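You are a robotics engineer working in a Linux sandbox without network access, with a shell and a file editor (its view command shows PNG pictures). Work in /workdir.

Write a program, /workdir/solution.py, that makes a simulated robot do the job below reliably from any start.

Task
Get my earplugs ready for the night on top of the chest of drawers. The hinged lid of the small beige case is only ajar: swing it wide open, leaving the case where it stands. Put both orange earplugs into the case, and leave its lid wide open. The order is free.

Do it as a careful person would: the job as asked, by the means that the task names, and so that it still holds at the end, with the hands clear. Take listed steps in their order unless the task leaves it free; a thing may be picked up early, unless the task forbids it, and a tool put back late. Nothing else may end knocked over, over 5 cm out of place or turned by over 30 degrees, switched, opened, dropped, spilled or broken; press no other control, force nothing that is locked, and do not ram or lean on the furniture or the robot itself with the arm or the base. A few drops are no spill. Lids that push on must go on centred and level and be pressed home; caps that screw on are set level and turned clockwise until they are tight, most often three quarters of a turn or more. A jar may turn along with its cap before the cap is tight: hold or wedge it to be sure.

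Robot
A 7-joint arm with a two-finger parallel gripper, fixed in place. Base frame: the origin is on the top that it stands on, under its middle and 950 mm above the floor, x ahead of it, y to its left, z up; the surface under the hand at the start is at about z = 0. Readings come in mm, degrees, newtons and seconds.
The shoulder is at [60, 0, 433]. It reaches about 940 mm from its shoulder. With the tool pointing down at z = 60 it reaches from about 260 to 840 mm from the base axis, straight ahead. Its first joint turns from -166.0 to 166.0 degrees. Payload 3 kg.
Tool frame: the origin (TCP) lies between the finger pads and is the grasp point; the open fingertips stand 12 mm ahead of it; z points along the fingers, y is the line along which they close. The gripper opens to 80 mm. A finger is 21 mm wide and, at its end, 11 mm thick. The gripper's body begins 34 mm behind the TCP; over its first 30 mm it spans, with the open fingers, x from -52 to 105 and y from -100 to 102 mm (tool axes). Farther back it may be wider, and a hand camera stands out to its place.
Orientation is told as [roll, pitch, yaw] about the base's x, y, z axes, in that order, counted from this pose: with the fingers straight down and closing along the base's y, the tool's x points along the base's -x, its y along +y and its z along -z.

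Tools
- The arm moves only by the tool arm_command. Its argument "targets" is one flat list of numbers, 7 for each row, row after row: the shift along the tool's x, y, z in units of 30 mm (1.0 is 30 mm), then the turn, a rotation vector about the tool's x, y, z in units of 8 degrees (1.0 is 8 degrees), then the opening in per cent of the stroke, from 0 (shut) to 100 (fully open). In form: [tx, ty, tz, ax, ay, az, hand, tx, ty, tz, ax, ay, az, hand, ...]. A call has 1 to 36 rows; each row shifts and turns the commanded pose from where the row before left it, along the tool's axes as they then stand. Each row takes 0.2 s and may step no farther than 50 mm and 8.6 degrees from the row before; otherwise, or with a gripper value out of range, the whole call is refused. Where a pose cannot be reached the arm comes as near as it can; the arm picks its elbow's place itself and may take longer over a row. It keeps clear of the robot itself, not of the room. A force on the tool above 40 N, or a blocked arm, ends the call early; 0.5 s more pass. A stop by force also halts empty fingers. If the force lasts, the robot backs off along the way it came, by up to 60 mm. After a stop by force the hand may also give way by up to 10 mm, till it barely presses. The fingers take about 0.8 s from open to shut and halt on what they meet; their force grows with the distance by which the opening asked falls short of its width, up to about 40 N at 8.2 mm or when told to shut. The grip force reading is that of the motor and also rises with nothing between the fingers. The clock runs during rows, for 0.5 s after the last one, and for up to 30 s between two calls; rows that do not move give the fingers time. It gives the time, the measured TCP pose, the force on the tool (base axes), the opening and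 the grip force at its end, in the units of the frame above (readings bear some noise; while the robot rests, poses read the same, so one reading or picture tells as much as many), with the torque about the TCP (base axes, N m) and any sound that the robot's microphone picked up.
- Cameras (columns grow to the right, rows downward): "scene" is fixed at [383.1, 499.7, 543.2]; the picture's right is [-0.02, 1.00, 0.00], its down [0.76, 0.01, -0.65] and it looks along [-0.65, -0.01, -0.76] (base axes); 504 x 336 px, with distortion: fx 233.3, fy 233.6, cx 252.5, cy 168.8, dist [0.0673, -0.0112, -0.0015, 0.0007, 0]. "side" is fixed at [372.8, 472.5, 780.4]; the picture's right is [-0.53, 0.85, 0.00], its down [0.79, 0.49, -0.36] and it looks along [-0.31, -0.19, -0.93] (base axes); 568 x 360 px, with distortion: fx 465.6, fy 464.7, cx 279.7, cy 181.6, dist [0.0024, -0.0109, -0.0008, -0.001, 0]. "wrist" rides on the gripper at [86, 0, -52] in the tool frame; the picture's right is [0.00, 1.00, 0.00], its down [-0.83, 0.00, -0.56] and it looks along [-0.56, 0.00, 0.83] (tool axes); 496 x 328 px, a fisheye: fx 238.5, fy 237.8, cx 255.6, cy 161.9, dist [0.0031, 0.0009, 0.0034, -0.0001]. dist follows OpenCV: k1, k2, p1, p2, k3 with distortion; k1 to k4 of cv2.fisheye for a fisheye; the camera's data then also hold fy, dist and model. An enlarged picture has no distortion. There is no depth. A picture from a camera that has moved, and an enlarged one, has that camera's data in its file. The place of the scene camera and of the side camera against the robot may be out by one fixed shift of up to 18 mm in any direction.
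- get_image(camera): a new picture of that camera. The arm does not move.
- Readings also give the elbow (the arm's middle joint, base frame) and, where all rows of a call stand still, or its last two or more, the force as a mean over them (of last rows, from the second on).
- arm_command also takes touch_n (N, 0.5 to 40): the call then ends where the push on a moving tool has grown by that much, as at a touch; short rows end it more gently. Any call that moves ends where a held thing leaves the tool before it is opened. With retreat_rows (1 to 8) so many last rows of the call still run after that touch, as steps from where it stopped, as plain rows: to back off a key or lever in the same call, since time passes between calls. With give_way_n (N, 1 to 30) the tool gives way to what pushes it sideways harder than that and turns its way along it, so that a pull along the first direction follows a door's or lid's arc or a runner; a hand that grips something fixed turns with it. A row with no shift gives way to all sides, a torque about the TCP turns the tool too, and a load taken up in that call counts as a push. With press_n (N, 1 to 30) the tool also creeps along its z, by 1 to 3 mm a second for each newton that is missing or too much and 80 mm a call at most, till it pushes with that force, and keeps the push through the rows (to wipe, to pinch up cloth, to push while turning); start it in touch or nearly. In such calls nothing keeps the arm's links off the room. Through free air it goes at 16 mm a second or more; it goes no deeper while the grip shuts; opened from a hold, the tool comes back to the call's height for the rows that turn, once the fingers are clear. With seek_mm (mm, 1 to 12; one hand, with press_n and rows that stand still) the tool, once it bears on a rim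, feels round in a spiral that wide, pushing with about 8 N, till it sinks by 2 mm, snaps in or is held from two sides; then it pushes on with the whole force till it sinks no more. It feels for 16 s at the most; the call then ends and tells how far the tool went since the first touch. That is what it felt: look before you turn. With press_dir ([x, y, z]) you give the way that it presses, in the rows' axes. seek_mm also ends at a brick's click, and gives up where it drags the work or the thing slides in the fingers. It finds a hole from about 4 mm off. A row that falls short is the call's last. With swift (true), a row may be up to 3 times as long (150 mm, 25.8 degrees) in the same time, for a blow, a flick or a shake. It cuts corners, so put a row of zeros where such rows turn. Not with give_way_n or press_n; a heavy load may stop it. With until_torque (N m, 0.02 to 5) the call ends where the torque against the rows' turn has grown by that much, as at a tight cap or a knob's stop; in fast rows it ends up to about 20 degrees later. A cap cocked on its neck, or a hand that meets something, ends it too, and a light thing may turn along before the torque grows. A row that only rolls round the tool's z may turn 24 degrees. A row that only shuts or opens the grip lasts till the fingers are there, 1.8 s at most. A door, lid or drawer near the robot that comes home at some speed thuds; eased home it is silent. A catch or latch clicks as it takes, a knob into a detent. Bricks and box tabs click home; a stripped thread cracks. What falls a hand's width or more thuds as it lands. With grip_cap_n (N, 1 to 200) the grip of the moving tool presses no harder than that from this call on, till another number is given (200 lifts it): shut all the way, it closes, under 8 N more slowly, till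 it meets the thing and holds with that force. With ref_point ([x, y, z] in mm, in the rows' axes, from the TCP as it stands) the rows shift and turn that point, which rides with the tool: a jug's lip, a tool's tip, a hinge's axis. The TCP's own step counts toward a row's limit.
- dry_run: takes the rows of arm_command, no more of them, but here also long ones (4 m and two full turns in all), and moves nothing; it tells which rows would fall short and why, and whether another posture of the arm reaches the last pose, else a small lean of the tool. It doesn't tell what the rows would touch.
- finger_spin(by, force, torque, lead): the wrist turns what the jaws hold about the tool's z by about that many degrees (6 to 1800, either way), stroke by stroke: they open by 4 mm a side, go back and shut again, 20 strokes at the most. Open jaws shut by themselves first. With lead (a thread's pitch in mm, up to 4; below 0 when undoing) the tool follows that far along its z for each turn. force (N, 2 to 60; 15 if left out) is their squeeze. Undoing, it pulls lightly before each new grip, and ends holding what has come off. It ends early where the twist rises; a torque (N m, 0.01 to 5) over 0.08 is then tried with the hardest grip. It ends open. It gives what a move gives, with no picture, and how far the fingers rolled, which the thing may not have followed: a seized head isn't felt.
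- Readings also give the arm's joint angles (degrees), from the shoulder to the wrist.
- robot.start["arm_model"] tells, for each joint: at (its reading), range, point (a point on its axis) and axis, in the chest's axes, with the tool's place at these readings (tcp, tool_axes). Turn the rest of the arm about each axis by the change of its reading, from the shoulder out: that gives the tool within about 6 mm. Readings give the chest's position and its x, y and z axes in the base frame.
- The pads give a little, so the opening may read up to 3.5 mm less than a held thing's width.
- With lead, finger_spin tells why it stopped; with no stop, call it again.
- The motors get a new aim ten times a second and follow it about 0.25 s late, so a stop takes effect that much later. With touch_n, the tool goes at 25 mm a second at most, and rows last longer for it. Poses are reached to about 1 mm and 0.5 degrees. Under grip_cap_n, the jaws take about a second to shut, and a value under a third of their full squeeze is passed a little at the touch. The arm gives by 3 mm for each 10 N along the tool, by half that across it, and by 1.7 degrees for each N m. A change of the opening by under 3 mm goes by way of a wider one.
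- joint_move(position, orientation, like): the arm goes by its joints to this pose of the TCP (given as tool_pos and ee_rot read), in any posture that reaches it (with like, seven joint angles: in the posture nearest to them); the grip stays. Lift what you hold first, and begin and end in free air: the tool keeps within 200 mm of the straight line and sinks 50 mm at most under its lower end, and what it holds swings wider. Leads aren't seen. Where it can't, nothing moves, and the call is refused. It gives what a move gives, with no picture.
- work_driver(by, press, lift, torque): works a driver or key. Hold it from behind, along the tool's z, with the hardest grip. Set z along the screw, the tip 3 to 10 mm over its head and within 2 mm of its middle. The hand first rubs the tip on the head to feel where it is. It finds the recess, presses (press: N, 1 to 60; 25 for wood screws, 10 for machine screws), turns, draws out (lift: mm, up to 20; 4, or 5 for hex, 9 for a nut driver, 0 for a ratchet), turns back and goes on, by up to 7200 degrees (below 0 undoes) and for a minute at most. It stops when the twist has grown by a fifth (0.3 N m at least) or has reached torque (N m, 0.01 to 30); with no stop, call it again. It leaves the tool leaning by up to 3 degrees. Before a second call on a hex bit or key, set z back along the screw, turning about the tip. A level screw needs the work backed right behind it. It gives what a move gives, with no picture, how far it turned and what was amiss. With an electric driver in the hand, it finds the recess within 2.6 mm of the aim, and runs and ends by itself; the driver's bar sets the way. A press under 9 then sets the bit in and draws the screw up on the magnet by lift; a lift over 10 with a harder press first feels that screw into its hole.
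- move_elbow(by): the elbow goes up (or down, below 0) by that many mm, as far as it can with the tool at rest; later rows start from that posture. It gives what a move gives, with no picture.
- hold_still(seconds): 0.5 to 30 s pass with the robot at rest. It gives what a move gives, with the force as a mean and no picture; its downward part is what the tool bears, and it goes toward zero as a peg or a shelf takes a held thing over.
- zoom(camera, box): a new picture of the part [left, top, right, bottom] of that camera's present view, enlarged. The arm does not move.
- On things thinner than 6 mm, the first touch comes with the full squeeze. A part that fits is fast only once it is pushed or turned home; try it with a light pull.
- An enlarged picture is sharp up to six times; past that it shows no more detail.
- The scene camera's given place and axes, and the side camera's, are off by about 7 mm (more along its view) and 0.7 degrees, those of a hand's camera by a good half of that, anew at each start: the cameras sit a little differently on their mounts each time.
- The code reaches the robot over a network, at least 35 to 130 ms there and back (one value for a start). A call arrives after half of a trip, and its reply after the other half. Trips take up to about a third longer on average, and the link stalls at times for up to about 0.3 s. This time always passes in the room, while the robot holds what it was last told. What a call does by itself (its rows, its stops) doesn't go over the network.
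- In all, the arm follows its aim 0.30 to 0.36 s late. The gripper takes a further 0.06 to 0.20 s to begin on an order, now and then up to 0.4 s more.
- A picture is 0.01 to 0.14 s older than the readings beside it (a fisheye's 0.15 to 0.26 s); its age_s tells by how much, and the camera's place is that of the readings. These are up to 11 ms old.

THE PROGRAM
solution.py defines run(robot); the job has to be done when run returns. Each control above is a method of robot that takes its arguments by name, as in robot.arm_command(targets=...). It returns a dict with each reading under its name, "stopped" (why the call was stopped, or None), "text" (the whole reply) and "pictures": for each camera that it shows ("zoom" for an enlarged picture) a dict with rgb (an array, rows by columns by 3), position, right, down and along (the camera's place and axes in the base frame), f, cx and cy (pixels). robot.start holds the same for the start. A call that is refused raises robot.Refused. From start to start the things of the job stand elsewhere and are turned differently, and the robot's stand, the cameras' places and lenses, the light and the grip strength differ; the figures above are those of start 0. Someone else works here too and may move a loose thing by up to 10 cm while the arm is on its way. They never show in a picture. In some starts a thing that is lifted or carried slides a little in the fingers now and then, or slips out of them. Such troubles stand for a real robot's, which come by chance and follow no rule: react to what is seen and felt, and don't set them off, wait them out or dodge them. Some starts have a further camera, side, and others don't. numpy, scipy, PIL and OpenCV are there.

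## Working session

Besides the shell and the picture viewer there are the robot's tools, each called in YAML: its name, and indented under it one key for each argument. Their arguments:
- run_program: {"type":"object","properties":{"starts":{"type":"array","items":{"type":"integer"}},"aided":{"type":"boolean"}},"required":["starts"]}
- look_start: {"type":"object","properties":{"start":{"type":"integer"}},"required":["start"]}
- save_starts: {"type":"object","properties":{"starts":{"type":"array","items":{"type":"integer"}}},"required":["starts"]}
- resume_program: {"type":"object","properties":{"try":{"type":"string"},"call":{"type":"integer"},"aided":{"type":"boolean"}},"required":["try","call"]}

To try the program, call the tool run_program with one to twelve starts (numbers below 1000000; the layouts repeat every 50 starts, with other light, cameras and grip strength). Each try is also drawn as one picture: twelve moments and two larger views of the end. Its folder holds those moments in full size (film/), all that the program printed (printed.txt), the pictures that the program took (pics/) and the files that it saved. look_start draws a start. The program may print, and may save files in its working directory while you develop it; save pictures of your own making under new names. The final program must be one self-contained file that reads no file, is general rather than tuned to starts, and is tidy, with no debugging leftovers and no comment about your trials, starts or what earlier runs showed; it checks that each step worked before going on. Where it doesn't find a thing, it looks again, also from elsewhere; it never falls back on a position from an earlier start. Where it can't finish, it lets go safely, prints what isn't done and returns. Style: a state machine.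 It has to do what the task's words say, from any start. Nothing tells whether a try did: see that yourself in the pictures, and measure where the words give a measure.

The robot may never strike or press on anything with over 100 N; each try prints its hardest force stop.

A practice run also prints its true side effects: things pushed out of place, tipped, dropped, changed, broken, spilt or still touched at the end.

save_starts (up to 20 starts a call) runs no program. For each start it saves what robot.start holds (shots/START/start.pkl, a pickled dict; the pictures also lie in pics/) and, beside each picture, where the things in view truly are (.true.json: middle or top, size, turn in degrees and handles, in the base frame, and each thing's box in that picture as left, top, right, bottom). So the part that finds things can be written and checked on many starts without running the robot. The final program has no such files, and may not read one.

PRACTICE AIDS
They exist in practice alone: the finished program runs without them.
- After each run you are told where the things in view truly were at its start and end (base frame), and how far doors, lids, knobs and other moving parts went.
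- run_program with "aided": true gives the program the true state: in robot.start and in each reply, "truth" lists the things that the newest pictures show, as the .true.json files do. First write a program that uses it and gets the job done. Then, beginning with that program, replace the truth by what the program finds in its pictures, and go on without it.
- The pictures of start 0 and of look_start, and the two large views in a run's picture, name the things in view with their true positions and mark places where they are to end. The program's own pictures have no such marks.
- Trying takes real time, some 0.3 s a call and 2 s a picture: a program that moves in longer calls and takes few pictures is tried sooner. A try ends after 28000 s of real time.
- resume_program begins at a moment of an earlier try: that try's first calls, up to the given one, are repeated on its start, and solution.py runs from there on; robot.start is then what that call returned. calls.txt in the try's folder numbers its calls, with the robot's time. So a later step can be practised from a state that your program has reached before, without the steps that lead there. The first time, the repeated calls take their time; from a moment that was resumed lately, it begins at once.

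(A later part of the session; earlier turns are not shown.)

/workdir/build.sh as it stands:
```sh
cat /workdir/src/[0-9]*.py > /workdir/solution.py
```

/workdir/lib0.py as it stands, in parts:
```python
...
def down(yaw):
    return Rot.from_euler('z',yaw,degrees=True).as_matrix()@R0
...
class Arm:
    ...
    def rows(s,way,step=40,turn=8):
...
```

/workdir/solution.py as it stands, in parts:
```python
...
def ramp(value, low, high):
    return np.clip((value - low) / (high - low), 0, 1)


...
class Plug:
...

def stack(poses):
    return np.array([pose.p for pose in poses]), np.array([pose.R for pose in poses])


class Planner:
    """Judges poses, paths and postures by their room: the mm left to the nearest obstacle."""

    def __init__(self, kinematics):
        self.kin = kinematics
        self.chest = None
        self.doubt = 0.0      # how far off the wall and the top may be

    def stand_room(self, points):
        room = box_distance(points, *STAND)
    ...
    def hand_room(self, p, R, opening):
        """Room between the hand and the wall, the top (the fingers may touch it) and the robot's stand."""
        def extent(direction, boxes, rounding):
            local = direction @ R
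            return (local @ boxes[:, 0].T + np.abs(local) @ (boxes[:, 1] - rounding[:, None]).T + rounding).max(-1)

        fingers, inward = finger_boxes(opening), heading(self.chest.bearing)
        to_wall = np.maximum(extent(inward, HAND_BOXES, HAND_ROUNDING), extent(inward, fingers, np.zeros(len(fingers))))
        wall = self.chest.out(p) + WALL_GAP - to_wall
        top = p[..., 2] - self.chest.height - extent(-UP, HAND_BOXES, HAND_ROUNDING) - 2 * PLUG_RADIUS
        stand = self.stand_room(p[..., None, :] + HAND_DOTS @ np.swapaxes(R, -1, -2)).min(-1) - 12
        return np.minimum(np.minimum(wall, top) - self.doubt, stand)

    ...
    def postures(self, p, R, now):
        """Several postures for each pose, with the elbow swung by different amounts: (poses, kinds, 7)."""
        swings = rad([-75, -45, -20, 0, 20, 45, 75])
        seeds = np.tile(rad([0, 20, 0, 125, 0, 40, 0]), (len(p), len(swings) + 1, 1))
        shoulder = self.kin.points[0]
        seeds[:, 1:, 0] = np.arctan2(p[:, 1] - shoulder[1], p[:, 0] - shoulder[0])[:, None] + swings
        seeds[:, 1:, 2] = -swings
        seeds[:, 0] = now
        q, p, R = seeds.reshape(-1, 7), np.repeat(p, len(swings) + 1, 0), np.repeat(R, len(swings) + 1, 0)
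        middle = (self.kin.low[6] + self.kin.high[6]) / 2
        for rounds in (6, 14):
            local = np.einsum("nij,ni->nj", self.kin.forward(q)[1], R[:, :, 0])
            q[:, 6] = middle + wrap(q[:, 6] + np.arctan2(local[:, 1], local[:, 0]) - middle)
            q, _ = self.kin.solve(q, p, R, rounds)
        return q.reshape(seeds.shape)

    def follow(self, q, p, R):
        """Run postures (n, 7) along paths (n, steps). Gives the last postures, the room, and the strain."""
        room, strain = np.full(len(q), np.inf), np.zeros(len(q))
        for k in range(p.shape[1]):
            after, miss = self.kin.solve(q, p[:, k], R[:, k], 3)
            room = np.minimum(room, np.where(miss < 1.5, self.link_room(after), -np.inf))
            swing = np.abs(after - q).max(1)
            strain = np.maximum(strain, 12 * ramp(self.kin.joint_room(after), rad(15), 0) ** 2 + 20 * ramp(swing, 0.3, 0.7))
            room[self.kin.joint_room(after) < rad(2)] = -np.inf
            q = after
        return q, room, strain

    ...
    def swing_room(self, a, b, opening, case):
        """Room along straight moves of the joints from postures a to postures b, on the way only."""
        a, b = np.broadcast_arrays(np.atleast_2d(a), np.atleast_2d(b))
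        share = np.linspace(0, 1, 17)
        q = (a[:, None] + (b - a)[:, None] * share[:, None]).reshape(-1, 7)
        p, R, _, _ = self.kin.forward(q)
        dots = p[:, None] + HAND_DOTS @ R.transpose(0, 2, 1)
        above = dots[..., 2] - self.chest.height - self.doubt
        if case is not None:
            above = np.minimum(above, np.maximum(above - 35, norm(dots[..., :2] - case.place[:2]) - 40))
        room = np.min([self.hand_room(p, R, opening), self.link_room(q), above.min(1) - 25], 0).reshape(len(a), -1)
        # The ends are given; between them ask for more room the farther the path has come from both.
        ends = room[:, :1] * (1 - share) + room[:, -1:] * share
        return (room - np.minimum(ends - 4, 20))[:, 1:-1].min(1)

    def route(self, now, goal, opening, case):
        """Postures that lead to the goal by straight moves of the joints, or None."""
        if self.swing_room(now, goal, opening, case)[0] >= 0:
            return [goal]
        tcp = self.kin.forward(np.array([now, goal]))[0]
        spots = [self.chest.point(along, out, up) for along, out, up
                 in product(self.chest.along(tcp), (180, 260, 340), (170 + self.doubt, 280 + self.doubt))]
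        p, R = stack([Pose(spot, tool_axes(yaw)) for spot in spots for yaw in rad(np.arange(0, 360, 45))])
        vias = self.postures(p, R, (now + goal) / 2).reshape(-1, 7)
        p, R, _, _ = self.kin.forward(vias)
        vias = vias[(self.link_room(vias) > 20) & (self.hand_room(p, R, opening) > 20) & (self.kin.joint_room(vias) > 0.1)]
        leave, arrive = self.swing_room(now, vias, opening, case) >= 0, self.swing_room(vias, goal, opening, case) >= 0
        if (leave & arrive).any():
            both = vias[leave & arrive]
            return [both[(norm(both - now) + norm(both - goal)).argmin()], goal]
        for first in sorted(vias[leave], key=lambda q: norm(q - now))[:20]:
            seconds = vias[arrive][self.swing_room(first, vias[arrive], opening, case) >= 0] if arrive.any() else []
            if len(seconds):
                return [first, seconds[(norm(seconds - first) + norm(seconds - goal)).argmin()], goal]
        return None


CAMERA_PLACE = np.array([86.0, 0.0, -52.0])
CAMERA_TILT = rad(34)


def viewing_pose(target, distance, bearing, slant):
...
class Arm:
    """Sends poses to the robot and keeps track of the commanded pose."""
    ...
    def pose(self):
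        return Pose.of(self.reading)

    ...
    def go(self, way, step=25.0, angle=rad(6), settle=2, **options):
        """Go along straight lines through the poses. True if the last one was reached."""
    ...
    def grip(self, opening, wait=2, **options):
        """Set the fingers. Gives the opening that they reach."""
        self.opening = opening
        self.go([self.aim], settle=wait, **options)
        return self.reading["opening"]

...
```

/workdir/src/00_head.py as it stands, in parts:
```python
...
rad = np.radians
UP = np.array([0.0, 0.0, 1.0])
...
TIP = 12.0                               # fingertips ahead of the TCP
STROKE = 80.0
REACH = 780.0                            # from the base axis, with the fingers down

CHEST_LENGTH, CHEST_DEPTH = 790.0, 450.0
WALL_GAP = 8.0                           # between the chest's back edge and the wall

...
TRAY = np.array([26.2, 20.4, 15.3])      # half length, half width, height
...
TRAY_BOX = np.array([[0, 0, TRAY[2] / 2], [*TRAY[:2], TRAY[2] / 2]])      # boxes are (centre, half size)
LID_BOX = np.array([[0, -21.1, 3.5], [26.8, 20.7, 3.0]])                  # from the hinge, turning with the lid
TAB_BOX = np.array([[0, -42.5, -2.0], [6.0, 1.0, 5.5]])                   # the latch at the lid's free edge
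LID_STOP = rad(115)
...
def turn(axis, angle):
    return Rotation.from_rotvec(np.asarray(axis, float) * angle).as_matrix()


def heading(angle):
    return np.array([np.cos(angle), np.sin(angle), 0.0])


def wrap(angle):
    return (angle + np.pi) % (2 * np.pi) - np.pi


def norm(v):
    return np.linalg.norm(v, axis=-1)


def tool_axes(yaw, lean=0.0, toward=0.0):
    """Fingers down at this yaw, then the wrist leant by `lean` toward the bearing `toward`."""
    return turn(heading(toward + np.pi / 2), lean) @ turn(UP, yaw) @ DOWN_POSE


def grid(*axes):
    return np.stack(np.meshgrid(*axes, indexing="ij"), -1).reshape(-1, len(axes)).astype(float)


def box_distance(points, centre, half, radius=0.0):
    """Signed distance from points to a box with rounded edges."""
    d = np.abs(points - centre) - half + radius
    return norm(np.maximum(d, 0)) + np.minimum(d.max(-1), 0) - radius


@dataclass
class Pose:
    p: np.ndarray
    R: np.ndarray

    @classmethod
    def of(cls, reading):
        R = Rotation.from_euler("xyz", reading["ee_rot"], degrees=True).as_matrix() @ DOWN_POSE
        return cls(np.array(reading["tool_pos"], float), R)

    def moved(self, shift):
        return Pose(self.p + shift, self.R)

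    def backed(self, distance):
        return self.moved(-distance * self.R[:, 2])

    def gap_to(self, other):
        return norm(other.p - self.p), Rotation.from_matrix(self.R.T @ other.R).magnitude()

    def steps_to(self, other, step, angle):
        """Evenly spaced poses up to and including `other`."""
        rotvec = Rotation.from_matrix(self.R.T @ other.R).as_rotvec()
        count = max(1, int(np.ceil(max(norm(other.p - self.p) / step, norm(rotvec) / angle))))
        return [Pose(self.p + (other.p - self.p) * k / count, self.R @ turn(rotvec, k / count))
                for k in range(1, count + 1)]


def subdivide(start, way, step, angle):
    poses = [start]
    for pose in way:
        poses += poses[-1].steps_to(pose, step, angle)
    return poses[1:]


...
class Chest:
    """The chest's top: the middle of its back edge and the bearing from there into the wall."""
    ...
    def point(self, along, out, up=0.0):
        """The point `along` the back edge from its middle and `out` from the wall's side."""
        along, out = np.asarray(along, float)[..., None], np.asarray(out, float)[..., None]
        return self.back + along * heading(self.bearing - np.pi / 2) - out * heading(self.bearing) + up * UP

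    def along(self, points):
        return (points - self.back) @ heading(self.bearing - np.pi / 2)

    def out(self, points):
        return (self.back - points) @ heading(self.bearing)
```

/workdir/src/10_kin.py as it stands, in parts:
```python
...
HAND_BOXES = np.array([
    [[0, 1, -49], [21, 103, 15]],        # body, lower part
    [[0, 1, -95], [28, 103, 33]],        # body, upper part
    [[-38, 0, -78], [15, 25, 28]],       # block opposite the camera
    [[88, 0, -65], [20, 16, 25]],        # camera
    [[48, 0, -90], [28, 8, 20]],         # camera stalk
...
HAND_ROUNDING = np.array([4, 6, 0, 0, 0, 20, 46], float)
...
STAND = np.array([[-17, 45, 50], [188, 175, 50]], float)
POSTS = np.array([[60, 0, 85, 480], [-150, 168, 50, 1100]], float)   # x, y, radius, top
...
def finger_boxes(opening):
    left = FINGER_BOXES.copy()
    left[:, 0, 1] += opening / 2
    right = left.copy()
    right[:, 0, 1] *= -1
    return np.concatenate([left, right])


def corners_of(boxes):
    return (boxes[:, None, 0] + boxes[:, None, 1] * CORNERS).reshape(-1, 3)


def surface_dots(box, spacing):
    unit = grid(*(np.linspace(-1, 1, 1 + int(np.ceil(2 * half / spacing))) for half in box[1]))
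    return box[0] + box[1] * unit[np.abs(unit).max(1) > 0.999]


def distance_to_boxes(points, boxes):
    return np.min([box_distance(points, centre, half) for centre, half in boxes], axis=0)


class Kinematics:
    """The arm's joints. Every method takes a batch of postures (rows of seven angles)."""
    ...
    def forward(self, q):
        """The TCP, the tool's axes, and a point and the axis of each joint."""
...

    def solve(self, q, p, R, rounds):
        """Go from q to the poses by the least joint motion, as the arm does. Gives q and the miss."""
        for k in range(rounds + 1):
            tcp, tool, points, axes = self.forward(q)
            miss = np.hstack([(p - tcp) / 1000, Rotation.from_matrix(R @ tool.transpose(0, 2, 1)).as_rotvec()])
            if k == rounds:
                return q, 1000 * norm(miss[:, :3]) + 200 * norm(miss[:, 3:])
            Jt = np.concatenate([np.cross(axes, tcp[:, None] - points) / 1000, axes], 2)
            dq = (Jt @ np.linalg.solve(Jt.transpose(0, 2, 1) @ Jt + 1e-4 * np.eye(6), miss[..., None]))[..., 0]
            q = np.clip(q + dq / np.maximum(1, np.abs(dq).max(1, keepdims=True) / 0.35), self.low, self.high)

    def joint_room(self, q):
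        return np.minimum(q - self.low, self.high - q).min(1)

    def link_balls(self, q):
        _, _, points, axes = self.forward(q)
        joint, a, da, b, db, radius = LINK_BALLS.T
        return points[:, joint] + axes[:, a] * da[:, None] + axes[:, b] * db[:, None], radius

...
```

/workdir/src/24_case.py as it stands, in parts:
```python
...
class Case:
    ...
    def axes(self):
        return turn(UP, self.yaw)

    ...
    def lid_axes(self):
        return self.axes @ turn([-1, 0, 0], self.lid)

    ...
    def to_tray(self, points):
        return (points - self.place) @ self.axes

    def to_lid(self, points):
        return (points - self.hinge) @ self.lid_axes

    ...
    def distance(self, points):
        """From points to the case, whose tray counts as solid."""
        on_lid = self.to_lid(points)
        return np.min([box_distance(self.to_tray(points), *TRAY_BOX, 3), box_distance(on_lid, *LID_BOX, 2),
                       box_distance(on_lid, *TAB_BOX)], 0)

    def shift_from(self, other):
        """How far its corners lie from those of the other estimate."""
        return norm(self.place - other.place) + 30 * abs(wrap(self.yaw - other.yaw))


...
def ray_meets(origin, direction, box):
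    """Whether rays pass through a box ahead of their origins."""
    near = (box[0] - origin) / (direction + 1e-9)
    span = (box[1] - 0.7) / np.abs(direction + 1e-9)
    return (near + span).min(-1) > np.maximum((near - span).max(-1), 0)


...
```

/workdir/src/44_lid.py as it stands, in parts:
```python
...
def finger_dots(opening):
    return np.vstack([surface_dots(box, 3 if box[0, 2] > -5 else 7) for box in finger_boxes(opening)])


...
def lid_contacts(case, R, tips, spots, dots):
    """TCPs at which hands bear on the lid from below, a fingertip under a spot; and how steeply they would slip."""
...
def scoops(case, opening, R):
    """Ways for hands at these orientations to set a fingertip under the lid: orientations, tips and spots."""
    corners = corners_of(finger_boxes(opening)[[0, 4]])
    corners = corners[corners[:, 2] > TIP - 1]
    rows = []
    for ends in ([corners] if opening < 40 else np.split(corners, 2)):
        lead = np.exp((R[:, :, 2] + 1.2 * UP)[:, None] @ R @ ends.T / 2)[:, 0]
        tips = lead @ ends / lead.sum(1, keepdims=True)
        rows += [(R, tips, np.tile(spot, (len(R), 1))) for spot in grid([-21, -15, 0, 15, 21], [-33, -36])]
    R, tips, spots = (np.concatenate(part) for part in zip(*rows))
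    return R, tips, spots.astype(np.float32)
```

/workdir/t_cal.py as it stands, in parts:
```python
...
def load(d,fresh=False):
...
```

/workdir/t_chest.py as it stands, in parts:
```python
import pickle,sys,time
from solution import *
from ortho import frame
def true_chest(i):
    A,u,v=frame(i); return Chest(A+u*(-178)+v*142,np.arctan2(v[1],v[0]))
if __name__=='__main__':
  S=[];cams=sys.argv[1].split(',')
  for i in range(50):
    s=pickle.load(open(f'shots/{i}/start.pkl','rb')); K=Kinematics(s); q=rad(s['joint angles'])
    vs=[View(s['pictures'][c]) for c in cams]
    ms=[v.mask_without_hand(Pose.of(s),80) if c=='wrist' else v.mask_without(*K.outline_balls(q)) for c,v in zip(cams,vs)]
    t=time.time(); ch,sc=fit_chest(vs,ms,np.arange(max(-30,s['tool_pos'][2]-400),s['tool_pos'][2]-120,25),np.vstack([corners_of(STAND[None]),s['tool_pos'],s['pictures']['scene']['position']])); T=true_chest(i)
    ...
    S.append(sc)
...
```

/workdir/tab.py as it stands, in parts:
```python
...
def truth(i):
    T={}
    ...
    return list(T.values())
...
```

```bash
cd /workdir; python3 - <<'EOF'
s=open('src/00_head.py').read()
s=s.replace('''    def moved(self, shift):''','''    def __getitem__(self, index):
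        return Pose(self.p[index], self.R[index])

    def __len__(self):
        return len(self.p)

    def moved(self, shift):''')
s=s.replace('''class Pose:
    p: np.ndarray''','''class Pose:
    """The TCP and the tool's axes, or arrays of them: paths, and batches of paths."""
    p: np.ndarray''')
s=s.replace('''def subdivide(start''','''def stack(poses):
    return Pose(np.array([pose.p for pose in poses]), np.array([pose.R for pose in poses]))


def shifted_paths(R, places):
    """A batch of paths along which each hand keeps its orientation."""
    return Pose(np.stack(places, 1), np.repeat(R[:, None], len(places), 1))


def subdivide(start''')
open('src/00_head.py','w').write(s)
EOF
cat > src/40_plan.py <<'EOF'
# ---------------------------------------------------------------- planning

HAND_DOTS = np.vstack([corners_of(HAND_BOXES[:6]), grid([-22, 22], np.arange(-75, 76, 25), [-34, -110]),
                       grid([0], [-50, 0, 50], [TIP])])
NO_DOTS = np.zeros((0, 3))


def whole_hand(opening):
    return np.concatenate([HAND_BOXES, finger_boxes(opening)])


def clearance(poses, boxes, dots):
    """The least distance from boxes that ride on the tool to these points, at each pose."""
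    low, high = poses.p.reshape(-1, 3).min(0), poses.p.reshape(-1, 3).max(0)
    dots = dots[box_distance(dots, (low + high) / 2, (high - low) / 2) < 170]
    local = ((dots - poses.p[..., None, :]) @ poses.R).astype(np.float32)
    return np.min([box_distance(local, *box).min(-1, initial=170) for box in boxes.astype(np.float32)], 0)


@dataclass
class Plan:
    path: Pose
    posture: np.ndarray     # at the path's first pose
    opening: float
    cost: float


class Planner:
    """Judges poses, paths and postures by their room: the mm left to the nearest obstacle."""

    def __init__(self, kinematics):
        self.kin = kinematics
        self.chest = None
        self.doubt = 0.0      # how far off the wall and the top may be

    def stand_room(self, points):
        room = box_distance(points, *STAND)
        for x, y, radius, top in POSTS:
            room = np.minimum(room, np.maximum(norm(points[..., :2] - [x, y]) - radius, points[..., 2] - top))
        return room

    def hand_room(self, poses, opening):
        """Room between the hand and the wall, the top (the fingers may touch it) and the robot's stand."""
        def extent(direction, boxes, rounding):
            local = direction @ poses.R
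            return (local @ boxes[:, 0].T + np.abs(local) @ (boxes[:, 1] - rounding[:, None]).T + rounding).max(-1)

        fingers, inward = finger_boxes(opening), heading(self.chest.bearing)
        to_wall = np.maximum(extent(inward, HAND_BOXES, HAND_ROUNDING), extent(inward, fingers, np.zeros(len(fingers))))
        wall = self.chest.out(poses.p) + WALL_GAP - to_wall
        top = poses.p[..., 2] - self.chest.height - extent(-UP, HAND_BOXES, HAND_ROUNDING)
        stand = self.stand_room(poses.p[..., None, :] + HAND_DOTS @ np.swapaxes(poses.R, -1, -2)).min(-1) - 12
        return np.minimum(np.minimum(wall, top) - self.doubt, stand)

    def link_room(self, q):
        balls, radii = self.kin.link_balls(q)
        room = np.minimum(self.chest.out(balls) + WALL_GAP, balls[..., 2] - self.chest.height - 30) - self.doubt
        room[:, 6:] = np.minimum(room[:, 6:], self.stand_room(balls[:, 6:]))
        return (room - radii).min(1) - 8

    def postures(self, poses, now):
        """Several postures for each pose, with the elbow swung by different amounts: (poses, kinds, 7)."""
        swings = rad([-75, -45, -20, 0, 20, 45, 75])
        seeds = np.tile(rad([0, 20, 0, 125, 0, 40, 0]), (len(poses), len(swings) + 1, 1))
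        offset = poses.p - self.kin.points[0]
        seeds[:, 1:, 0] = np.arctan2(offset[:, 1], offset[:, 0])[:, None] + swings
        seeds[:, 1:, 2] = -swings
        seeds[:, 0] = now
        q, poses = seeds.reshape(-1, 7), poses[np.repeat(np.arange(len(poses)), len(swings) + 1)]
        middle = (self.kin.low[6] + self.kin.high[6]) / 2
        for rounds in (6, 14):
            local = np.einsum("nij,ni->nj", self.kin.tool_poses(q).R, poses.R[:, :, 0])
            q[:, 6] = middle + wrap(q[:, 6] + np.arctan2(local[:, 1], local[:, 0]) - middle)
            q, _ = self.kin.solve(q, poses, rounds)
        return q.reshape(seeds.shape)

    def follow(self, q, paths):
        """Run postures (n, 7) along paths (n, steps). Gives the last postures, the room, and the strain."""
        room, strain = np.full(len(q), np.inf), np.zeros(len(q))
        for k in range(paths.p.shape[1]):
            after, miss = self.kin.solve(q, paths[:, k], 3)
            room = np.minimum(room, np.where(miss < 1.5, self.link_room(after), -np.inf))
            swing = np.abs(after - q).max(1)
            strain = np.maximum(strain, 12 * ramp(self.kin.joint_room(after), rad(15), 0) ** 2 + 20 * ramp(swing, 0.3, 0.7))
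            room[self.kin.joint_room(after) < rad(2)] = -np.inf
            q = after
        return q, room, strain

    def can_follow(self, now, path):
        _, room, strain = self.follow(now[None], path[None])
        return room[0] > 0 and strain[0] < 25

    def choose(self, paths, costs, now, opening, obstacles=(), need=6.0):
        """The best plan among these paths, or None. Obstacles are (boxes on the tool, points to keep them off)."""
        hand = self.hand_room(paths, opening).min(1)
        costs = np.where(hand >= need, costs + 20 * ramp(hand, need + 16, need) ** 2, np.inf)
        order, best, tried = np.argsort(costs)[:np.isfinite(costs).sum()], None, 0
        for picks in np.split(order, np.arange(50, len(order), 50)) if len(order) else []:
            if best and (costs[picks[0]] + 4 > best.cost or tried > 250):
                break
            for boxes, dots in obstacles:
                gap = clearance(paths[picks], boxes, dots).min(1) if len(picks) else np.zeros(0)
                costs[picks] += 25 * ramp(gap, 9, 2) ** 2
                picks = picks[gap > 2]
            if not len(picks):
                continue
            tried += len(picks)
            q = self.postures(paths[picks, 0], now)
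            picks, q = np.repeat(picks, q.shape[1]), q.reshape(-1, 7)
            _, room, strain = self.follow(q, paths[picks])
            total = (costs[picks] + strain + 25 * ramp(room, need + 50, need) ** 2
                     + 5 * np.abs(q[:, 2]) + 1.5 * np.abs(q[:, 4]) + 1.5 * norm(q - now))
            total[room < need] = np.inf
            if total.min() < (best.cost if best else np.inf):
                best = Plan(paths[picks[total.argmin()]], q[total.argmin()], opening, total.min())
        return best

    def swing_room(self, a, b, opening, case):
        """Room along straight moves of the joints from postures a to postures b, on the way only."""
        a, b = np.broadcast_arrays(np.atleast_2d(a), np.atleast_2d(b))
        share = np.linspace(0, 1, 17)
        q = (a[:, None] + (b - a)[:, None] * share[:, None]).reshape(-1, 7)
        poses = self.kin.tool_poses(q)
        dots = poses.p[:, None] + HAND_DOTS @ poses.R.transpose(0, 2, 1)
        above = dots[..., 2] - self.chest.height - self.doubt
        if case is not None:
            above = np.minimum(above, np.maximum(above - 35, norm(dots[..., :2] - case.place[:2]) - 40))
        room = np.min([self.hand_room(poses, opening), self.link_room(q), above.min(1) - 25], 0).reshape(len(a), -1)
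        # The ends are given; between them ask for more room the farther the path has come from both.
        ends = room[:, :1] * (1 - share) + room[:, -1:] * share
        return (room - np.minimum(ends - 4, 20))[:, 1:-1].min(1)

    def route(self, now, goal, opening, case):
        """Postures that lead to the goal by straight moves of the joints, or None."""
        if self.swing_room(now, goal, opening, case)[0] >= 0:
            return [goal]
        ends = self.chest.along(self.kin.tool_poses(np.array([now, goal])).p)
        spots = [self.chest.point(along, out, up + self.doubt) for along, out, up in product(ends, (180, 260, 340), (170, 280))]
        poses = stack([Pose(spot, tool_axes(yaw)) for spot in spots for yaw in rad(np.arange(0, 360, 45))])
        vias = self.postures(poses, (now + goal) / 2).reshape(-1, 7)
        room = np.minimum(self.link_room(vias), self.hand_room(self.kin.tool_poses(vias), opening))
        vias = vias[(room > 20) & (self.kin.joint_room(vias) > 0.1)]
        if not len(vias):
            return None
        leave, arrive = self.swing_room(now, vias, opening, case) >= 0, self.swing_room(vias, goal, opening, case) >= 0
        if (leave & arrive).any():
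            both = vias[leave & arrive]
            return [both[(norm(both - now) + norm(both - goal)).argmin()], goal]
        for first in sorted(vias[leave], key=lambda q: norm(q - now))[:20 * arrive.any()]:
            seconds = vias[arrive][self.swing_room(first, vias[arrive], opening, case) >= 0]
            if len(seconds):
                return [first, seconds[(norm(seconds - first) + norm(seconds - goal)).argmin()], goal]
        return None


def cheapest(plans):
    return min(filter(None, plans), key=lambda plan: plan.cost, default=None)


EOF
cat > src/42_views.py <<'EOF'
# ---------------------------------------------------------------- where to look from

def plan_view(planner, now, opening, target, distance, bearing, slant, case=None, shown=None):
    """A pose from which the camera looks at the target, about along this bearing and `slant` off straight down.

    The case, if given, is kept from hiding the points `shown`.
    """
    turns, slants, scales, raised = grid(rad(np.arange(-180, 180, 15)), rad([5, 15, 25, 35, 45]), [1, 1.25, 1.5], rad([0, 10, 20])).T
    bearings = bearing + turns
    R = tool_axes(bearings, CAMERA_TILT - slants - raised, bearings)
    eyes = target - (distance * scales)[:, None] * (np.sin(slants)[:, None] * heading(bearings) - np.cos(slants)[:, None] * UP)
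    costs = 15 * np.abs(turns) + 40 * np.abs(slants - slant) + 20 * (scales - 1) + 20 * raised
    obstacles = []
    if case is not None:
        costs += 80 * case.hides(shown, eyes[:, None]).mean(1)
        obstacles.append((whole_hand(opening), case.dots() + 20 * UP))
    return planner.choose(shifted_paths(R, [eyes - R @ CAMERA_PLACE]), costs, now, opening, obstacles, need=14)


EOF
cat >> src/44_lid.py <<'EOF'
def plan_scoop(planner, now, case, things, opening, end):
    """A stroke in which a slanting fingertip slips under the lid and swings it to the angle `end`, or None."""
    toward, lean, roll = grid(rad(np.arange(-120, 121, 10)), rad([0, 20, 30, 38, 45, 52, 58]), rad(np.arange(-180, 180, 15))).T
    toward = toward + case.yaw - np.pi / 2
    R = tool_axes(toward + roll, lean, toward)
    middle = case.hinge + case.lid_axes @ [0, -35, 0]
    R = R[(planner.hand_room(Pose(middle - TIP * R[:, :, 2], R), opening) > -25) & (np.abs(roll) < rad(100)) | (lean == 0)]
    R, tips, spots, kinds = scoops(case, opening, R)
    dots, normal = finger_dots(opening), case.lid_axes[:, 2]

    # Keep the hands that bear on the lid without slipping off, and that get there without touching the case.
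    contact, slope = in_batches(lambda k: lid_contacts(case, R[k], tips[k], spots[k], dots), len(R))
    entry = contact - 4 * normal
    outward = (R[:, :, 2] @ normal)[:, None] * normal - R[:, :, 2]
    outward /= norm(outward)[:, None] + 1e-9
    keep = np.flatnonzero((slope < 1.3) & (planner.hand_room(Pose(entry, R), opening) > 5))
    gap = np.full(len(R), np.inf)
    for back in (0, 6, 14, 24):
        if len(keep):
            gap[keep] = np.minimum(gap[keep], in_batches(lambda k: [case.distance(
                (entry + back * outward)[keep[k], None] + dots @ R[keep[k]].transpose(0, 2, 1)).min(1)], len(keep))[0])
            keep = keep[gap[keep] > 2]
    if not len(keep):
        return None

    stages = [replace(case, lid=angle) for angle in np.linspace(case.lid, end, 8)]
    places, slopes = zip(*(in_batches(lambda k: lid_contacts(stage, R[keep[k]], tips[keep[k]], spots[keep[k]], dots), len(keep))
                           for stage in stages))
    slopes = np.array(slopes)
    costs = (40 * (slopes ** 2).mean(0) + 15 * slopes.max(0) ** 2 + 12 * ramp(gap[keep], 3.8, 2)
             + np.abs(spots[keep, 0]) / 4 + np.where(slopes.max(0) < 1.5, 0, np.inf))
    order = np.argsort(costs)
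    best = order[np.unique(kinds[keep[order]], return_index=True)[1]]
    R, outside = R[keep[best]], (entry + 24 * outward)[keep[best]]
    free = places[-1][best] - 9 * stages[-1].lid_axes[:, 2]
    paths = shifted_paths(R, [outside + 35 * UP - 15 * R[:, :, 2], outside, entry[keep[best]],
                              *(place[best] for place in places), free, free + 35 * UP - 15 * R[:, :, 2]])
    swept = np.vstack([stage.dots()[::2] for stage in stages[::3]])
    return planner.choose(paths, costs[best], now, opening, [(whole_hand(opening), things), (HAND_BOXES, swept)])


def plan_lid(planner, now, case, things):
    """The best stroke that swings the lid to its stop; where that would be awkward, one that goes part of the way."""
    whole = cheapest(plan_scoop(planner, now, case, things, opening, LID_STOP) for opening in (0, 20, STROKE))
    if case.lid > rad(55) or whole and whole.cost < 70:
        return whole
    part = cheapest(plan_scoop(planner, now, case, things, opening, rad(75)) for opening in (0, 20, STROKE))
    return cheapest([whole, part and replace(part, cost=part.cost + 20)])


EOF
python3 - <<'EOF'
s=open('src/44_lid.py').read()
s=s.replace('''orientations, tips and spots."""''','''orientations, tips, spots, kinds."""''')
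s=s.replace('''    for ends in ([corners] if opening < 40 else np.split(corners, 2)):''','''    for finger, ends in enumerate([corners] if opening < 40 else np.split(corners, 2)):''')
s=s.replace('''        rows += [(R, tips, np.tile(spot, (len(R), 1))) for spot in grid([-21, -15, 0, 15, 21], [-33, -36])]
    R, tips, spots = (np.concatenate(part) for part in zip(*rows))
    return R, tips, spots.astype(np.float32)
''','''        for spot in grid([-21, -15, 0, 15, 21], [-33, -36]).astype(np.float32):
            near = np.flatnonzero(R[:, :, 2] @ case.axes[:, 0] * spot[0] < 4)      # on the side it comes from
            rows.append((R[near], tips[near], np.tile(spot, (len(near), 1)), near + finger * len(R)))
    return [np.concatenate(part) for part in zip(*rows)]
''')
open('src/44_lid.py','w').write(s)
s=open('src/00_head.py').read()
s=s.replace('''    return Rotation.from_rotvec(np.asarray(axis, float) * angle).as_matrix()''','''    return Rotation.from_rotvec(np.asarray(axis, float) * np.asarray(angle)[..., None]).as_matrix()''')
s=s.replace('''    return np.array([np.cos(angle), np.sin(angle), 0.0])''','''    return np.stack([np.cos(angle), np.sin(angle), np.zeros_like(angle)], -1)''')
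s=s.replace('''def box_distance''','''def in_batches(function, count, size=500):
    """Call a function on runs of indices and join the arrays that it gives."""
    parts = [function(k) for k in np.array_split(np.arange(count), 1 + count // size)]
    return [np.concatenate(arrays) for arrays in zip(*parts)]


def box_distance''')
s=s.replace('''CHEST_LENGTH,''','''CAMERA_PLACE = np.array([86.0, 0.0, -52.0])
CAMERA_TILT = rad(34)                    # of its view from the fingers' direction

CHEST_LENGTH,''',1).replace("fingers down\n\nCAMERA","fingers down\nCAMERA")
open('src/00_head.py','w').write(s)
s=open('src/10_kin.py').read()
s=s.replace('''    def solve(self, q, p, R, rounds):''','''    def tool_poses(self, q):
        return Pose(*self.forward(q)[:2])

    def solve(self, q, poses, rounds):''')
s=s.replace('''            miss = np.hstack([(p - tcp) / 1000, Rotation.from_matrix(R @ tool.transpose(0, 2, 1)).as_rotvec()])''','''            miss = np.hstack([(poses.p - tcp) / 1000, Rotation.from_matrix(poses.R @ tool.transpose(0, 2, 1)).as_rotvec()])''')
s=s.replace('''def distance_to_boxes(points, boxes):
    return np.min([box_distance(points, centre, half) for centre, half in boxes], axis=0)


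''','')
open('src/10_kin.py','w').write(s)
s=open('src/24_case.py').read()
s=s.replace('''    def shift_from(self''','''    def hides(self, points, eye):
        """Whether the lid, or for points outside it the tray, stands between the points and the eye."""
        in_tray, on_lid = self.to_tray(points), self.to_lid(points)
        outside = (np.abs(in_tray[..., :2]) > TRAY[:2]).any(-1)
        return ray_meets(on_lid, self.to_lid(eye) - on_lid, LID_BOX) | outside & ray_meets(in_tray, self.to_tray(eye) - in_tray, TRAY_BOX)

    def shift_from(self''')
open('src/24_case.py','w').write(s)
EOF
sh build.sh
cat > t_plan.py <<'EOF'
import pickle,sys,time
from solution import *
from t_chest import true_chest
from tab import truth
np.set_printoptions(precision=0,suppress=True,linewidth=190)
def world(i):
    s=pickle.load(open(f'shots/{i}/start.pkl','rb')); pl=Planner(Kinematics(s)); ch=true_chest(i); pl.chest=Chest(ch.point(0,3.5),ch.bearing); tr=truth(i)
    c=[t for t in tr if t['name']=='beige earplug case'][0]; case=Case(np.array([*c['centre'][:2],ch.height]),rad(c['yaw']),rad(29.6))
    plugs=[Plug(np.array(t['centre']),rad(t['yaw']+90),24) for t in tr if t['name']=='orange earplug']
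    clutter=ch.point(308,402)+grid(np.arange(-18,19,6),np.arange(-18,19,6),[14,28])
    o=ch.point(150,220,200); now=pl.postures(stack([Pose(o,tool_axes(np.arctan2(o[1],o[0])))]),np.zeros(7))[0,4]
    return pl,case,plugs,clutter,now
def describe(plan,case):
    R=case.axes.T@plan.path.R[0]; z=R[:,2]; lean=np.arccos(-z[2]); t=np.arctan2(-z[1],-z[0]); R0=tool_axes(t,lean,t); roll=np.arctan2(R0[:,1]@R[:,0],R0[:,0]@R[:,0])
    return f'cost {plan.cost:.0f} op {plan.opening:.0f} lean {np.degrees(lean):.0f} from {np.degrees(wrap(t+np.pi/2)):.0f} roll {np.degrees(roll):.0f} q {np.degrees(plan.posture)}'
if __name__=='__main__':
    for i in map(int,sys.argv[1:]):
        pl,case,plugs,clutter,now=world(i); t=time.time()
        things=np.vstack([clutter]+[p.place+4*UP+np.outer([-12,0,12],heading(p.yaw)) for p in plugs])
        plan=plan_lid(pl,now,case,things)
        print(i,'out %.0f r %.0f'%(pl.chest.out(case.place),norm(case.place[:2])),plan and describe(plan,case),plan and case.to_tray(plan.path.p[-3]),round(time.time()-t,1),flush=True)
EOF
python3 t_plan.py 0 3 19 48 23 42 47 35 1
```

```text
0 out 193 r 435 cost 12 op 80 lean 45 from 20 roll 30 q [ 57.  24.  -1. 151. 103.  44.  36.] [-23.  21.  64.] 22.8
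3 out 23 r 390 cost 32 op 80 lean 52 from -70 roll 0 q [ 23.  32.  -6. 148. 100.  55.   1.] [-20. -16.  49.] 5.6
19 out 44 r 522 None None 9.0
48 out 42 r 523 None None 9.5
23 out 47 r 481 cost 22 op 80 lean 52 from 30 roll -15 q [-31.  30.  -2. 145. 115.  51.  -9.] [63. 50. 56.] 14.0
42 out 76 r 355 cost 21 op 80 lean 45 from 0 roll 60 q [ 22.  34.  41. 146.  10.  43.  93.] [-44.  49.  77.] 12.6
47 out 106 r 595 cost 6 op 20 lean 45 from -0 roll 0 q [  3.  11.  -5. 140. -84.  38. -43.] [ 0. 21. 48.] 26.0
35 out 155 r 388 cost 44 op 80 lean 30 from 60 roll 45 q [  98.   24.   -5.  146. -108.   24.   27.] [-14.   8.  71.] 13.3
1 out 175 r 398 cost 24 op 80 lean 52 from -70 roll 0 q [ 52.  51.  16. 102.  -4.  79.  13.] [-52.  69.  49.] 16.9
```

```bash
cd /workdir; cat > t_dbg.py <<'EOF'
from t_plan import *
import solution as S
orig=Planner.choose
def ch(self,paths,costs,now,opening,obstacles=(),need=6.0):
    hand=self.hand_room(paths,opening); ok=(hand.min(1)>=need)&np.isfinite(costs)
    print('  op',opening,'paths',len(paths),'finite',np.isfinite(costs).sum(),'hand ok',ok.sum())
    for k in np.argsort(costs)[:4]:
        q=self.postures(paths[k:k+1,0],now)[0]; _,room,strain=self.follow(q,paths[np.full(8,k)])
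        print('    ',describe(Plan(paths[k],q[room.argmax()],opening,costs[k]),case),hand[k].min().round(),[round(clearance(paths[k],b,d).min()) for b,d in obstacles],room.max().round())
    return orig(self,paths,costs,now,opening,obstacles,need)
Planner.choose=ch
for i in map(int,sys.argv[1:]):
    pl,case,plugs,clutter,now=world(i); print(i,case.to_tray(case.place+heading(pl.chest.bearing))*10,case.to_tray(np.zeros(3)))
    things=np.vstack([clutter]+[p.place+4*UP+np.outer([-12,0,12],heading(p.yaw)) for p in plugs])
    plan_lid(pl,now,case,things)
EOF
python3 t_dbg.py 48 19
```

```text
48 [ 7. -8.  0.] [131. 506.   0.]
  op 80.0 paths 6 finite 0 hand ok 0
     cost inf op 80 lean 38 from -100 roll -0 q [ 18.  58.  46. 124. -11.  30.  71.] -31.0 [7, -6] 34.0
     cost inf op 80 lean 45 from -100 roll -0 q [ 14.  63.  48. 122.  -9.  35.  66.] -27.0 [1, 0] 39.0
     cost inf op 80 lean 45 from -90 roll -0 q [ 18.  63.  47. 116. -10.  45.  61.] -21.0 [8, 19] 54.0
     cost inf op 80 lean 52 from -90 roll 0 q [ 15.  68.  48. 112.  -8.  51.  58.] -18.0 [6, 24] 36.0
  op 80.0 paths 6 finite 0 hand ok 0
     cost inf op 80 lean 38 from -100 roll -0 q [ 18.  58.  46. 124. -11.  30.  71.] -39.0 [3, -3] 28.0
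     cost inf op 80 lean 45 from -100 roll -0 q [ 14.  63.  48. 122.  -9.  35.  66.] -34.0 [1, 2] 37.0
     cost inf op 80 lean 45 from -90 roll -0 q [ 18.  63.  47. 116. -10.  45.  61.] -27.0 [8, 19] 50.0
     cost inf op 80 lean 52 from -90 roll 0 q [ 24.  60.  40. 112.   8.  51.  47.] -24.0 [6, 24] 37.0
19 [-4. -9.  0.] [508. 120.   0.]
```

```bash
cd /workdir; cat > src/44_lid.py <<'EOF'
# ---------------------------------------------------------------- swinging the lid

@dataclass
class Scoops:
    """A batch of ways to hold a fingertip under the lid: the hand's axes, the tip on the tool, the spot on the lid."""
    R: np.ndarray
    tip: np.ndarray
    spot: np.ndarray
    dots: np.ndarray        # on the working fingers, in the tool frame

    def __getitem__(self, index):
        return Scoops(self.R[index], self.tip[index], self.spot[index], self.dots)

    def depths(self, case, shifts):
        """How far under the lid the tips must stay for the fingers just to touch it, with the spots shifted."""
        def batch(k):
            offsets = (self.dots - self.tip[k, None]) @ (self.R[k].transpose(0, 2, 1) @ case.lid_axes)
            x, y, z = np.moveaxis(offsets + self.spot[k, None], -1, 0).astype(np.float32, order="C")
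            return [np.max([(z - 4 * np.maximum(np.maximum(np.abs(x + dx) - wide, np.abs(y + dy - middle) - deep), -0.7))
                            .max(1) - 2.8 - level + thick for (_, middle, level), (wide, deep, thick)
                            in (LID_BOX.tolist(), TAB_BOX.tolist())], 0) for dx, dy in shifts]
        return in_batches(batch, len(self.R))

    def contacts(self, case):
        """The TCPs at which the fingers bear on the lid."""
        depth, = self.depths(case, [(0, 0)])
        return case.hinge + (self.spot - depth[:, None] * UP) @ case.lid_axes.T - (self.R @ self.tip[..., None])[..., 0]

    def slopes(self, case):
        """How steeply the lid would slip off the fingers; 0 where they push squarely."""
        depth, *around = self.depths(case, [(0, 0), (-2.5, 0), (2.5, 0), (0, -2.5), (0, 2.5)])
        return norm(np.abs(np.array(around) - depth).reshape(2, 2, -1).max(1).T) / 2.5

    def gaps(self, case, tcp):
        """The distance between the working fingers and the case."""
        return in_batches(lambda k: [case.distance(tcp[k, None] + self.dots @ self.R[k].transpose(0, 2, 1)).min(1)], len(tcp))[0]


def all_scoops(case, fingers):
    toward, lean, roll = grid(rad(np.arange(-120, 121, 10)), rad([30, 38, 45, 52]), rad(np.arange(-90, 91, 15))).T
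    toward = toward + case.yaw - np.pi / 2
    R = np.vstack([tool_axes(toward + roll, lean, toward), tool_axes(case.yaw + rad(np.arange(0, 360, 15)))])
    corners = corners_of(fingers)
    corners = corners[corners[:, 2] > TIP - 1]
    lead = np.exp((R[:, :, 2] + 1.2 * UP)[:, None] @ R @ corners.T / 2)[:, 0]
    spots = grid([-21, -15, 0, 15, 21], [-33, -36], [0])
    kind, spot = np.nonzero(np.outer(R[:, :, 2] @ case.axes[:, 0], spots[:, 0]) < 4)      # on the side it comes from
    dots = np.vstack([surface_dots(box, 3 if box[0, 2] > -5 else 8) for box in fingers])
    return Scoops(R[kind], (lead @ corners / lead.sum(1, keepdims=True))[kind], spots[spot], dots)


def plan_scoop(planner, now, case, things, opening, working, end):
    """A stroke in which the `working` fingers slip under the lid and swing it to the angle `end`, or None."""
    fingers = finger_boxes(opening).reshape(2, -1, 2, 3)
    scoops, normal = all_scoops(case, np.vstack(fingers[working])), case.lid_axes[:, 2]
    aims = case.hinge + scoops.spot @ case.lid_axes.T - (scoops.R @ scoops.tip[..., None])[..., 0]
    scoops = scoops[planner.hand_room(Pose(aims - 4 * normal, scoops.R), opening) > 5]

    # The fingers come in along the lid, a little below it, and must touch nothing on the way.
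    entry = scoops.contacts(case) - 4 * normal
    outward = (scoops.R[:, :, 2] @ normal)[:, None] * normal - scoops.R[:, :, 2]
    outward /= norm(outward)[:, None] + 1e-9
    gap = np.where(case.distance(entry + (scoops.R @ scoops.tip[..., None])[..., 0]) > 2, np.inf, 0)
    for back in (0, 6, 14, 24):
        keep = gap > 2
        scoops, entry, outward = scoops[keep], entry[keep], outward[keep]
        gap = np.minimum(gap[keep], scoops.gaps(case, entry + back * outward))
    stages = [replace(case, lid=angle) for angle in np.linspace(case.lid, end, 7)]
    slopes = np.array([scoops.slopes(stage) for stage in stages[::2]])
    costs = 40 * (slopes ** 2).mean(0) + 15 * slopes.max(0) ** 2 + 12 * ramp(gap, 3.8, 2) + np.abs(scoops.spot[:, 0]) / 4
    keep = (gap > 2) & (slopes.max(0) < 1.5)
    if not keep.any():
        return None

    scoops, entry, outside = scoops[keep], entry[keep], (entry + 24 * outward)[keep]
    places = [scoops.contacts(stage) for stage in stages]
    free, away = places[-1] - 9 * stages[-1].lid_axes[:, 2], 35 * UP - 15 * scoops.R[:, :, 2]
    paths = shifted_paths(scoops.R, [outside + away, outside, entry, *places, free, free + away])
    idle = np.vstack([HAND_BOXES, *(fingers[k] for k in (0, 1) if k not in working)])
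    swept = np.vstack([stage.dots()[::3] for stage in stages[::2]])
    return planner.choose(paths, costs[keep], now, opening, [(whole_hand(opening), things), (idle, swept)])


def plan_lid(planner, now, case, things):
    """The best stroke that swings the lid to its stop; where that would be awkward, one that goes part of the way."""
    plans = []
    for end, extra in ((LID_STOP, 0), (rad(75), 20))[:1 + (case.lid < rad(55))]:
        for opening, working in ((20, [0, 1]), (0, [0, 1]), (STROKE, [0]), (STROKE, [1])):
            plan = plan_scoop(planner, now, case, things, opening, working, end)
            if plan and plan.cost < 25 + 2 * extra and not extra:
                return plan
            plans.append(plan and replace(plan, cost=plan.cost + extra))
        if cheapest(plans) and cheapest(plans).cost < 70:
            break
    return cheapest(plans)


EOF
sh build.sh; python3 t_plan.py 0 3 19 48 23 42 47 35 1
```

```text
0 out 193 r 435 cost 13 op 20 lean 45 from 20 roll 15 q [ 41.  31.   9. 142.  93.  40.  25.] [35. 22. 46.] 2.8
3 out 23 r 390 cost 24 op 80 lean 45 from -20 roll -15 q [-36.  45.  42. 148.  -4.  34.  28.] [-71.  28.  40.] 1.3
19 out 44 r 522 None None 1.9
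48 out 42 r 523 cost 31 op 80 lean 52 from -70 roll 15 q [34. 62. 37. 97. -0. 70. 57.] [-44.  71.  57.] 1.4
23 out 47 r 481 cost 23 op 80 lean 52 from 30 roll -30 q [-29.  29.  -2. 146. 115.  50. -23.] [57. 54. 64.] 6.3
42 out 76 r 355 cost 19 op 80 lean 45 from -10 roll 60 q [ 17.  34.  44. 150.  17.  36.  93.] [-41.  54.  77.] 3.0
47 out 106 r 595 cost 7 op 20 lean 45 from -0 roll 0 q [  3.  11.  -5. 140. -84.  38. -43.] [ 0. 21. 48.] 3.1
35 out 155 r 388 cost 28 op 80 lean 30 from 40 roll -60 q [ 81.  20.   7. 154. -99.  31. -72.] [30. 68. 71.] 4.2
1 out 175 r 398 cost 20 op 80 lean 52 from -70 roll 15 q [ 51.  50.  17. 105.  -4.  79.  29.] [-44.  71.  57.] 5.4
```

```bash
cd /workdir; cat > body.py <<'EOF'
def run(robot):
    kin=Kinematics(robot.start); pl=Planner(kin); arm=Arm(robot); s=robot.start
    pl.chest=Chest(np.array([400,290,0.]),np.pi/2)
    R=tool_axes(-np.pi/2+np.pi,rad(-0),0)
    for R in [tool_axes(rad(-90),rad(55),rad(-90))]:
        P=Pose(np.array([520,240,120.]),R)
        plan=pl.choose(stack([P,P.moved([0,30,0])])[None],np.zeros(1),arm.joints,0)
        for w in pl.route(arm.joints,plan.posture,80,None): print(arm.swing(kin.tool_poses(w[None])[0],w))
        arm.grip(0)
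        arm.go([P.moved([0,25,0])])
        print(arm.go([P.moved([0,70,0])],step=1.5,touch_n=3),arm.reading['stopped'],arm.reading['force'])
        c=corners_of(finger_boxes(0))@arm.pose.R.T+arm.pose.p
        print('wall y',c[:,1].max())
        arm.go([P])
EOF
sh build.sh; cat body.py >> solution.py
```

```text
(no output)
```

run_program:
  starts: [3]
  aided: true

```text
start 3: the program crashed; ended at 0 s after 0 calls; force stops 0; side effects: none; picture: runs/012_start3/film.png
truly, at the start (base frame, mm): earplug case lid middle [282.0, 266.0, 28.0], turned to 29.6 degrees (shut 0.0, open 115.0); orange earplug middle [430.0, 150.0, 4.0], turned 90.0 degrees; beige earplug case middle [286.0, 265.0, 8.0], turned 78.0 degrees; orange earplug middle [490.0, 50.0, 4.0], turned 90.0 degrees; black usb charger middle [560.0, -110.0, 13.0], turned -180.0 degrees
truly, at the end (base frame, mm): earplug case lid middle [282.0, 266.0, 28.0], turned to 29.6 degrees (shut 0.0, open 115.0); orange earplug middle [430.0, 150.0, 4.0], turned 90.0 degrees; beige earplug case middle [286.0, 265.0, 8.0], turned 78.0 degrees; orange earplug middle [490.0, 50.0, 4.0], turned 90.0 degrees; black usb charger middle [560.0, -110.0, 13.0], turned -180.0 degrees
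truly, parts that move: earplug case lid turns from 0 (shut) to 115 (open) degrees: 29.6 at the start, 29.6 to 29.6 on the way, 29.6 at the end
Traceback (most recent call last):
  File "solution.py", line 1084, in run
    for w in pl.route(arm.joints,plan.posture,80,None): print(arm.swing(kin.tool_poses(w[None])[0],w))
                                 ^^^^^^^^^^^^
AttributeError: 'NoneType' object has no attribute 'posture'
```

```bash
cd /workdir; wc -l src/*; sed -i 's/rad(55),rad(-90))/rad(70),rad(-90))/; s/520,240,120\./540,240,150./' body.py; sh build.sh; cat body.py >> solution.py
```

```text
  154 src/00_head.py
  106 src/10_kin.py
  142 src/20_cam.py
   97 src/22_calib.py
  143 src/24_case.py
   34 src/26_plug.py
   61 src/28_search.py
  159 src/40_plan.py
   19 src/42_views.py
   97 src/44_lid.py
   64 src/50_arm.py
 1076 total
```

run_program:
  starts: [3]
  aided: true

```text
start 3: the program ran to its end; ended at 12 s after 5 calls; force stops 0; side effects: none; picture: runs/013_start3/film.png
truly, at the start (base frame, mm): earplug case lid middle [282.0, 266.0, 28.0], turned to 29.6 degrees (shut 0.0, open 115.0); orange earplug middle [430.0, 150.0, 4.0], turned 90.0 degrees; beige earplug case middle [286.0, 265.0, 8.0], turned 78.0 degrees; orange earplug middle [490.0, 50.0, 4.0], turned 90.0 degrees; black usb charger middle [560.0, -110.0, 13.0], turned -180.0 degrees
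truly, at the end (base frame, mm): earplug case lid middle [282.0, 266.0, 28.0], turned to 29.6 degrees (shut 0.0, open 115.0); orange earplug middle [430.0, 150.0, 4.0], turned 90.0 degrees; beige earplug case middle [286.0, 265.0, 8.0], turned 78.0 degrees; orange earplug middle [490.0, 50.0, 4.0], turned 90.0 degrees; black usb charger middle [560.0, -110.0, 13.0], turned -180.0 degrees
truly, parts that move: earplug case lid turns from 0 (shut) to 115 (open) degrees: 29.6 at the start, 29.6 to 29.6 on the way, 29.6 at the end
True
False stopped in row 16: the force on the tool changed by as much as was asked; the commanded pose now lies on the row's line, as far along as the tool got [0.1, -0.9, 1.2]
wall y 300.34957436233606
```

```bash
cd /workdir; sed -i 's/^WALL_GAP = 8.0  /WALL_GAP = 10.0 /' src/00_head.py; sh build.sh; python3 t_dbg.py 19; cat > t_dbg2.py <<'EOF'
from t_plan import *
np.set_printoptions(precision=1)
pl,case,plugs,clutter,now=world(19)
for op,working in ((0,[0,1]),(80,[0]),(80,[1])):
    f=finger_boxes(op).reshape(2,-1,2,3); S=all_scoops(case,np.vstack(f[working])); n=case.lid_axes[:,2]
    e=S.contacts(case)-4*n; room=pl.hand_room(Pose(e,S.R),op); gap=S.gaps(case,e)
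    k=(room>-8)&(gap>1); S,e,room,gap=S[k],e[k],room[k],gap[k]
    sl=np.array([S.slopes(replace(case,lid=rad(a))) for a in (29.6,45,60,75,115)]).T
    for j in np.argsort(-room+5*sl[:,0])[:6]: print(describe(Plan(Pose(e[j:j+1],S.R[j:j+1]),0,op,0),case),S.spot[j],room[j].round(),gap[j].round(1),sl[j])
EOF
python3 t_dbg2.py
```

```text
19 [-4. -9.  0.] [508. 120.   0.]
  op 80.0 paths 26 finite 26 hand ok 14
     cost 31 op 80 lean 52 from 90 roll -0 q [ 143.   68.  -32.  152.   21.  -33. -124.] 7.0 [6, 26] -inf
     cost 36 op 80 lean 52 from 90 roll -0 q [ 143.   68.  -32.  152.   20.  -33. -125.] 10.0 [3, 26] -inf
     cost 42 op 80 lean 45 from 90 roll 15 q [ 136.   62.  -30.  153.   14.  -33. -115.] 9.0 [-1, 26] -inf
     cost 42 op 80 lean 45 from 90 roll 15 q [ 136.   61.  -30.  153.   14.  -33. -115.] 8.0 [2, 27] -inf
  op 80.0 paths 36 finite 36 hand ok 22
     cost 22 op 80 lean 52 from 90 roll -0 q [ 143.   68.  -32.  152.   21.  -33. -124.] 7.0 [6, 27] -inf
     cost 23 op 80 lean 52 from 80 roll -30 q [ 151.   67.  -36.  150.   26.  -33. -150.] 4.0 [41, 30] -inf
     cost 23 op 80 lean 52 from 90 roll -15 q [ 135.   62.  -27.  153.   22.  -33. -150.] 8.0 [24, 27] -inf
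     cost 25 op 80 lean 52 from 90 roll -15 q [ 134.   62.  -26.  153.   22.  -33. -150.] 11.0 [22, 26] -inf
cost 0 op 80 lean 52 from 90 roll 90 q 0.0 [ 21. -36.   0.] -0.0 1.9 [0.6 0.5 0.3 0.2 0.7]
cost 0 op 80 lean 52 from 80 roll 90 q 0.0 [ 21. -33.   0.] -1.0 1.1 [0.5 0.4 0.2 0.  0.5]
cost 0 op 80 lean 52 from 80 roll 90 q 0.0 [ 21. -36.   0.] -3.0 2.3 [0.5 0.4 0.2 0.  0.5]
cost 0 op 80 lean 52 from 70 roll 90 q 0.0 [ 21. -33.   0.] -3.0 1.1 [0.9 0.8 1.  1.1 1.1]
cost 0 op 80 lean 45 from 70 roll 90 q 0.0 [ 21. -33.   0.] -3.0 2.2 [0.8 0.8 1.  1.1 1. ]
cost 0 op 80 lean 45 from 90 roll 90 q 0.0 [ 21. -33.   0.] -2.0 1.5 [1.3 1.  0.7 0.4 0.5]
cost 0 op 80 lean 45 from 110 roll -15 q 0.0 [ 21. -36.   0.] 24.0 1.6 [1.5 1.3 0.8 0.8 1.3]
cost 0 op 80 lean 45 from 100 roll -15 q 0.0 [ 21. -33.   0.] 19.0 1.9 [1.1 1.  0.9 0.6 1.2]
cost 0 op 80 lean 52 from 100 roll -15 q 0.0 [ 21. -36.   0.] 19.0 2.7 [1.2 1.1 0.9 0.4 1.6]
cost 0 op 80 lean 52 from 100 roll -15 q 0.0 [ 21. -33.   0.] 17.0 1.7 [1.2 1.1 0.9 0.4 1.6]
cost 0 op 80 lean 45 from 100 roll -15 q 0.0 [ 21. -36.   0.] 17.0 2.8 [1.1 1.  1.  0.7 1.2]
cost 0 op 80 lean 45 from 100 roll -0 q 0.0 [ 21. -33.   0.] 16.0 1.0 [1.  0.9 0.7 0.6 0.8]
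```

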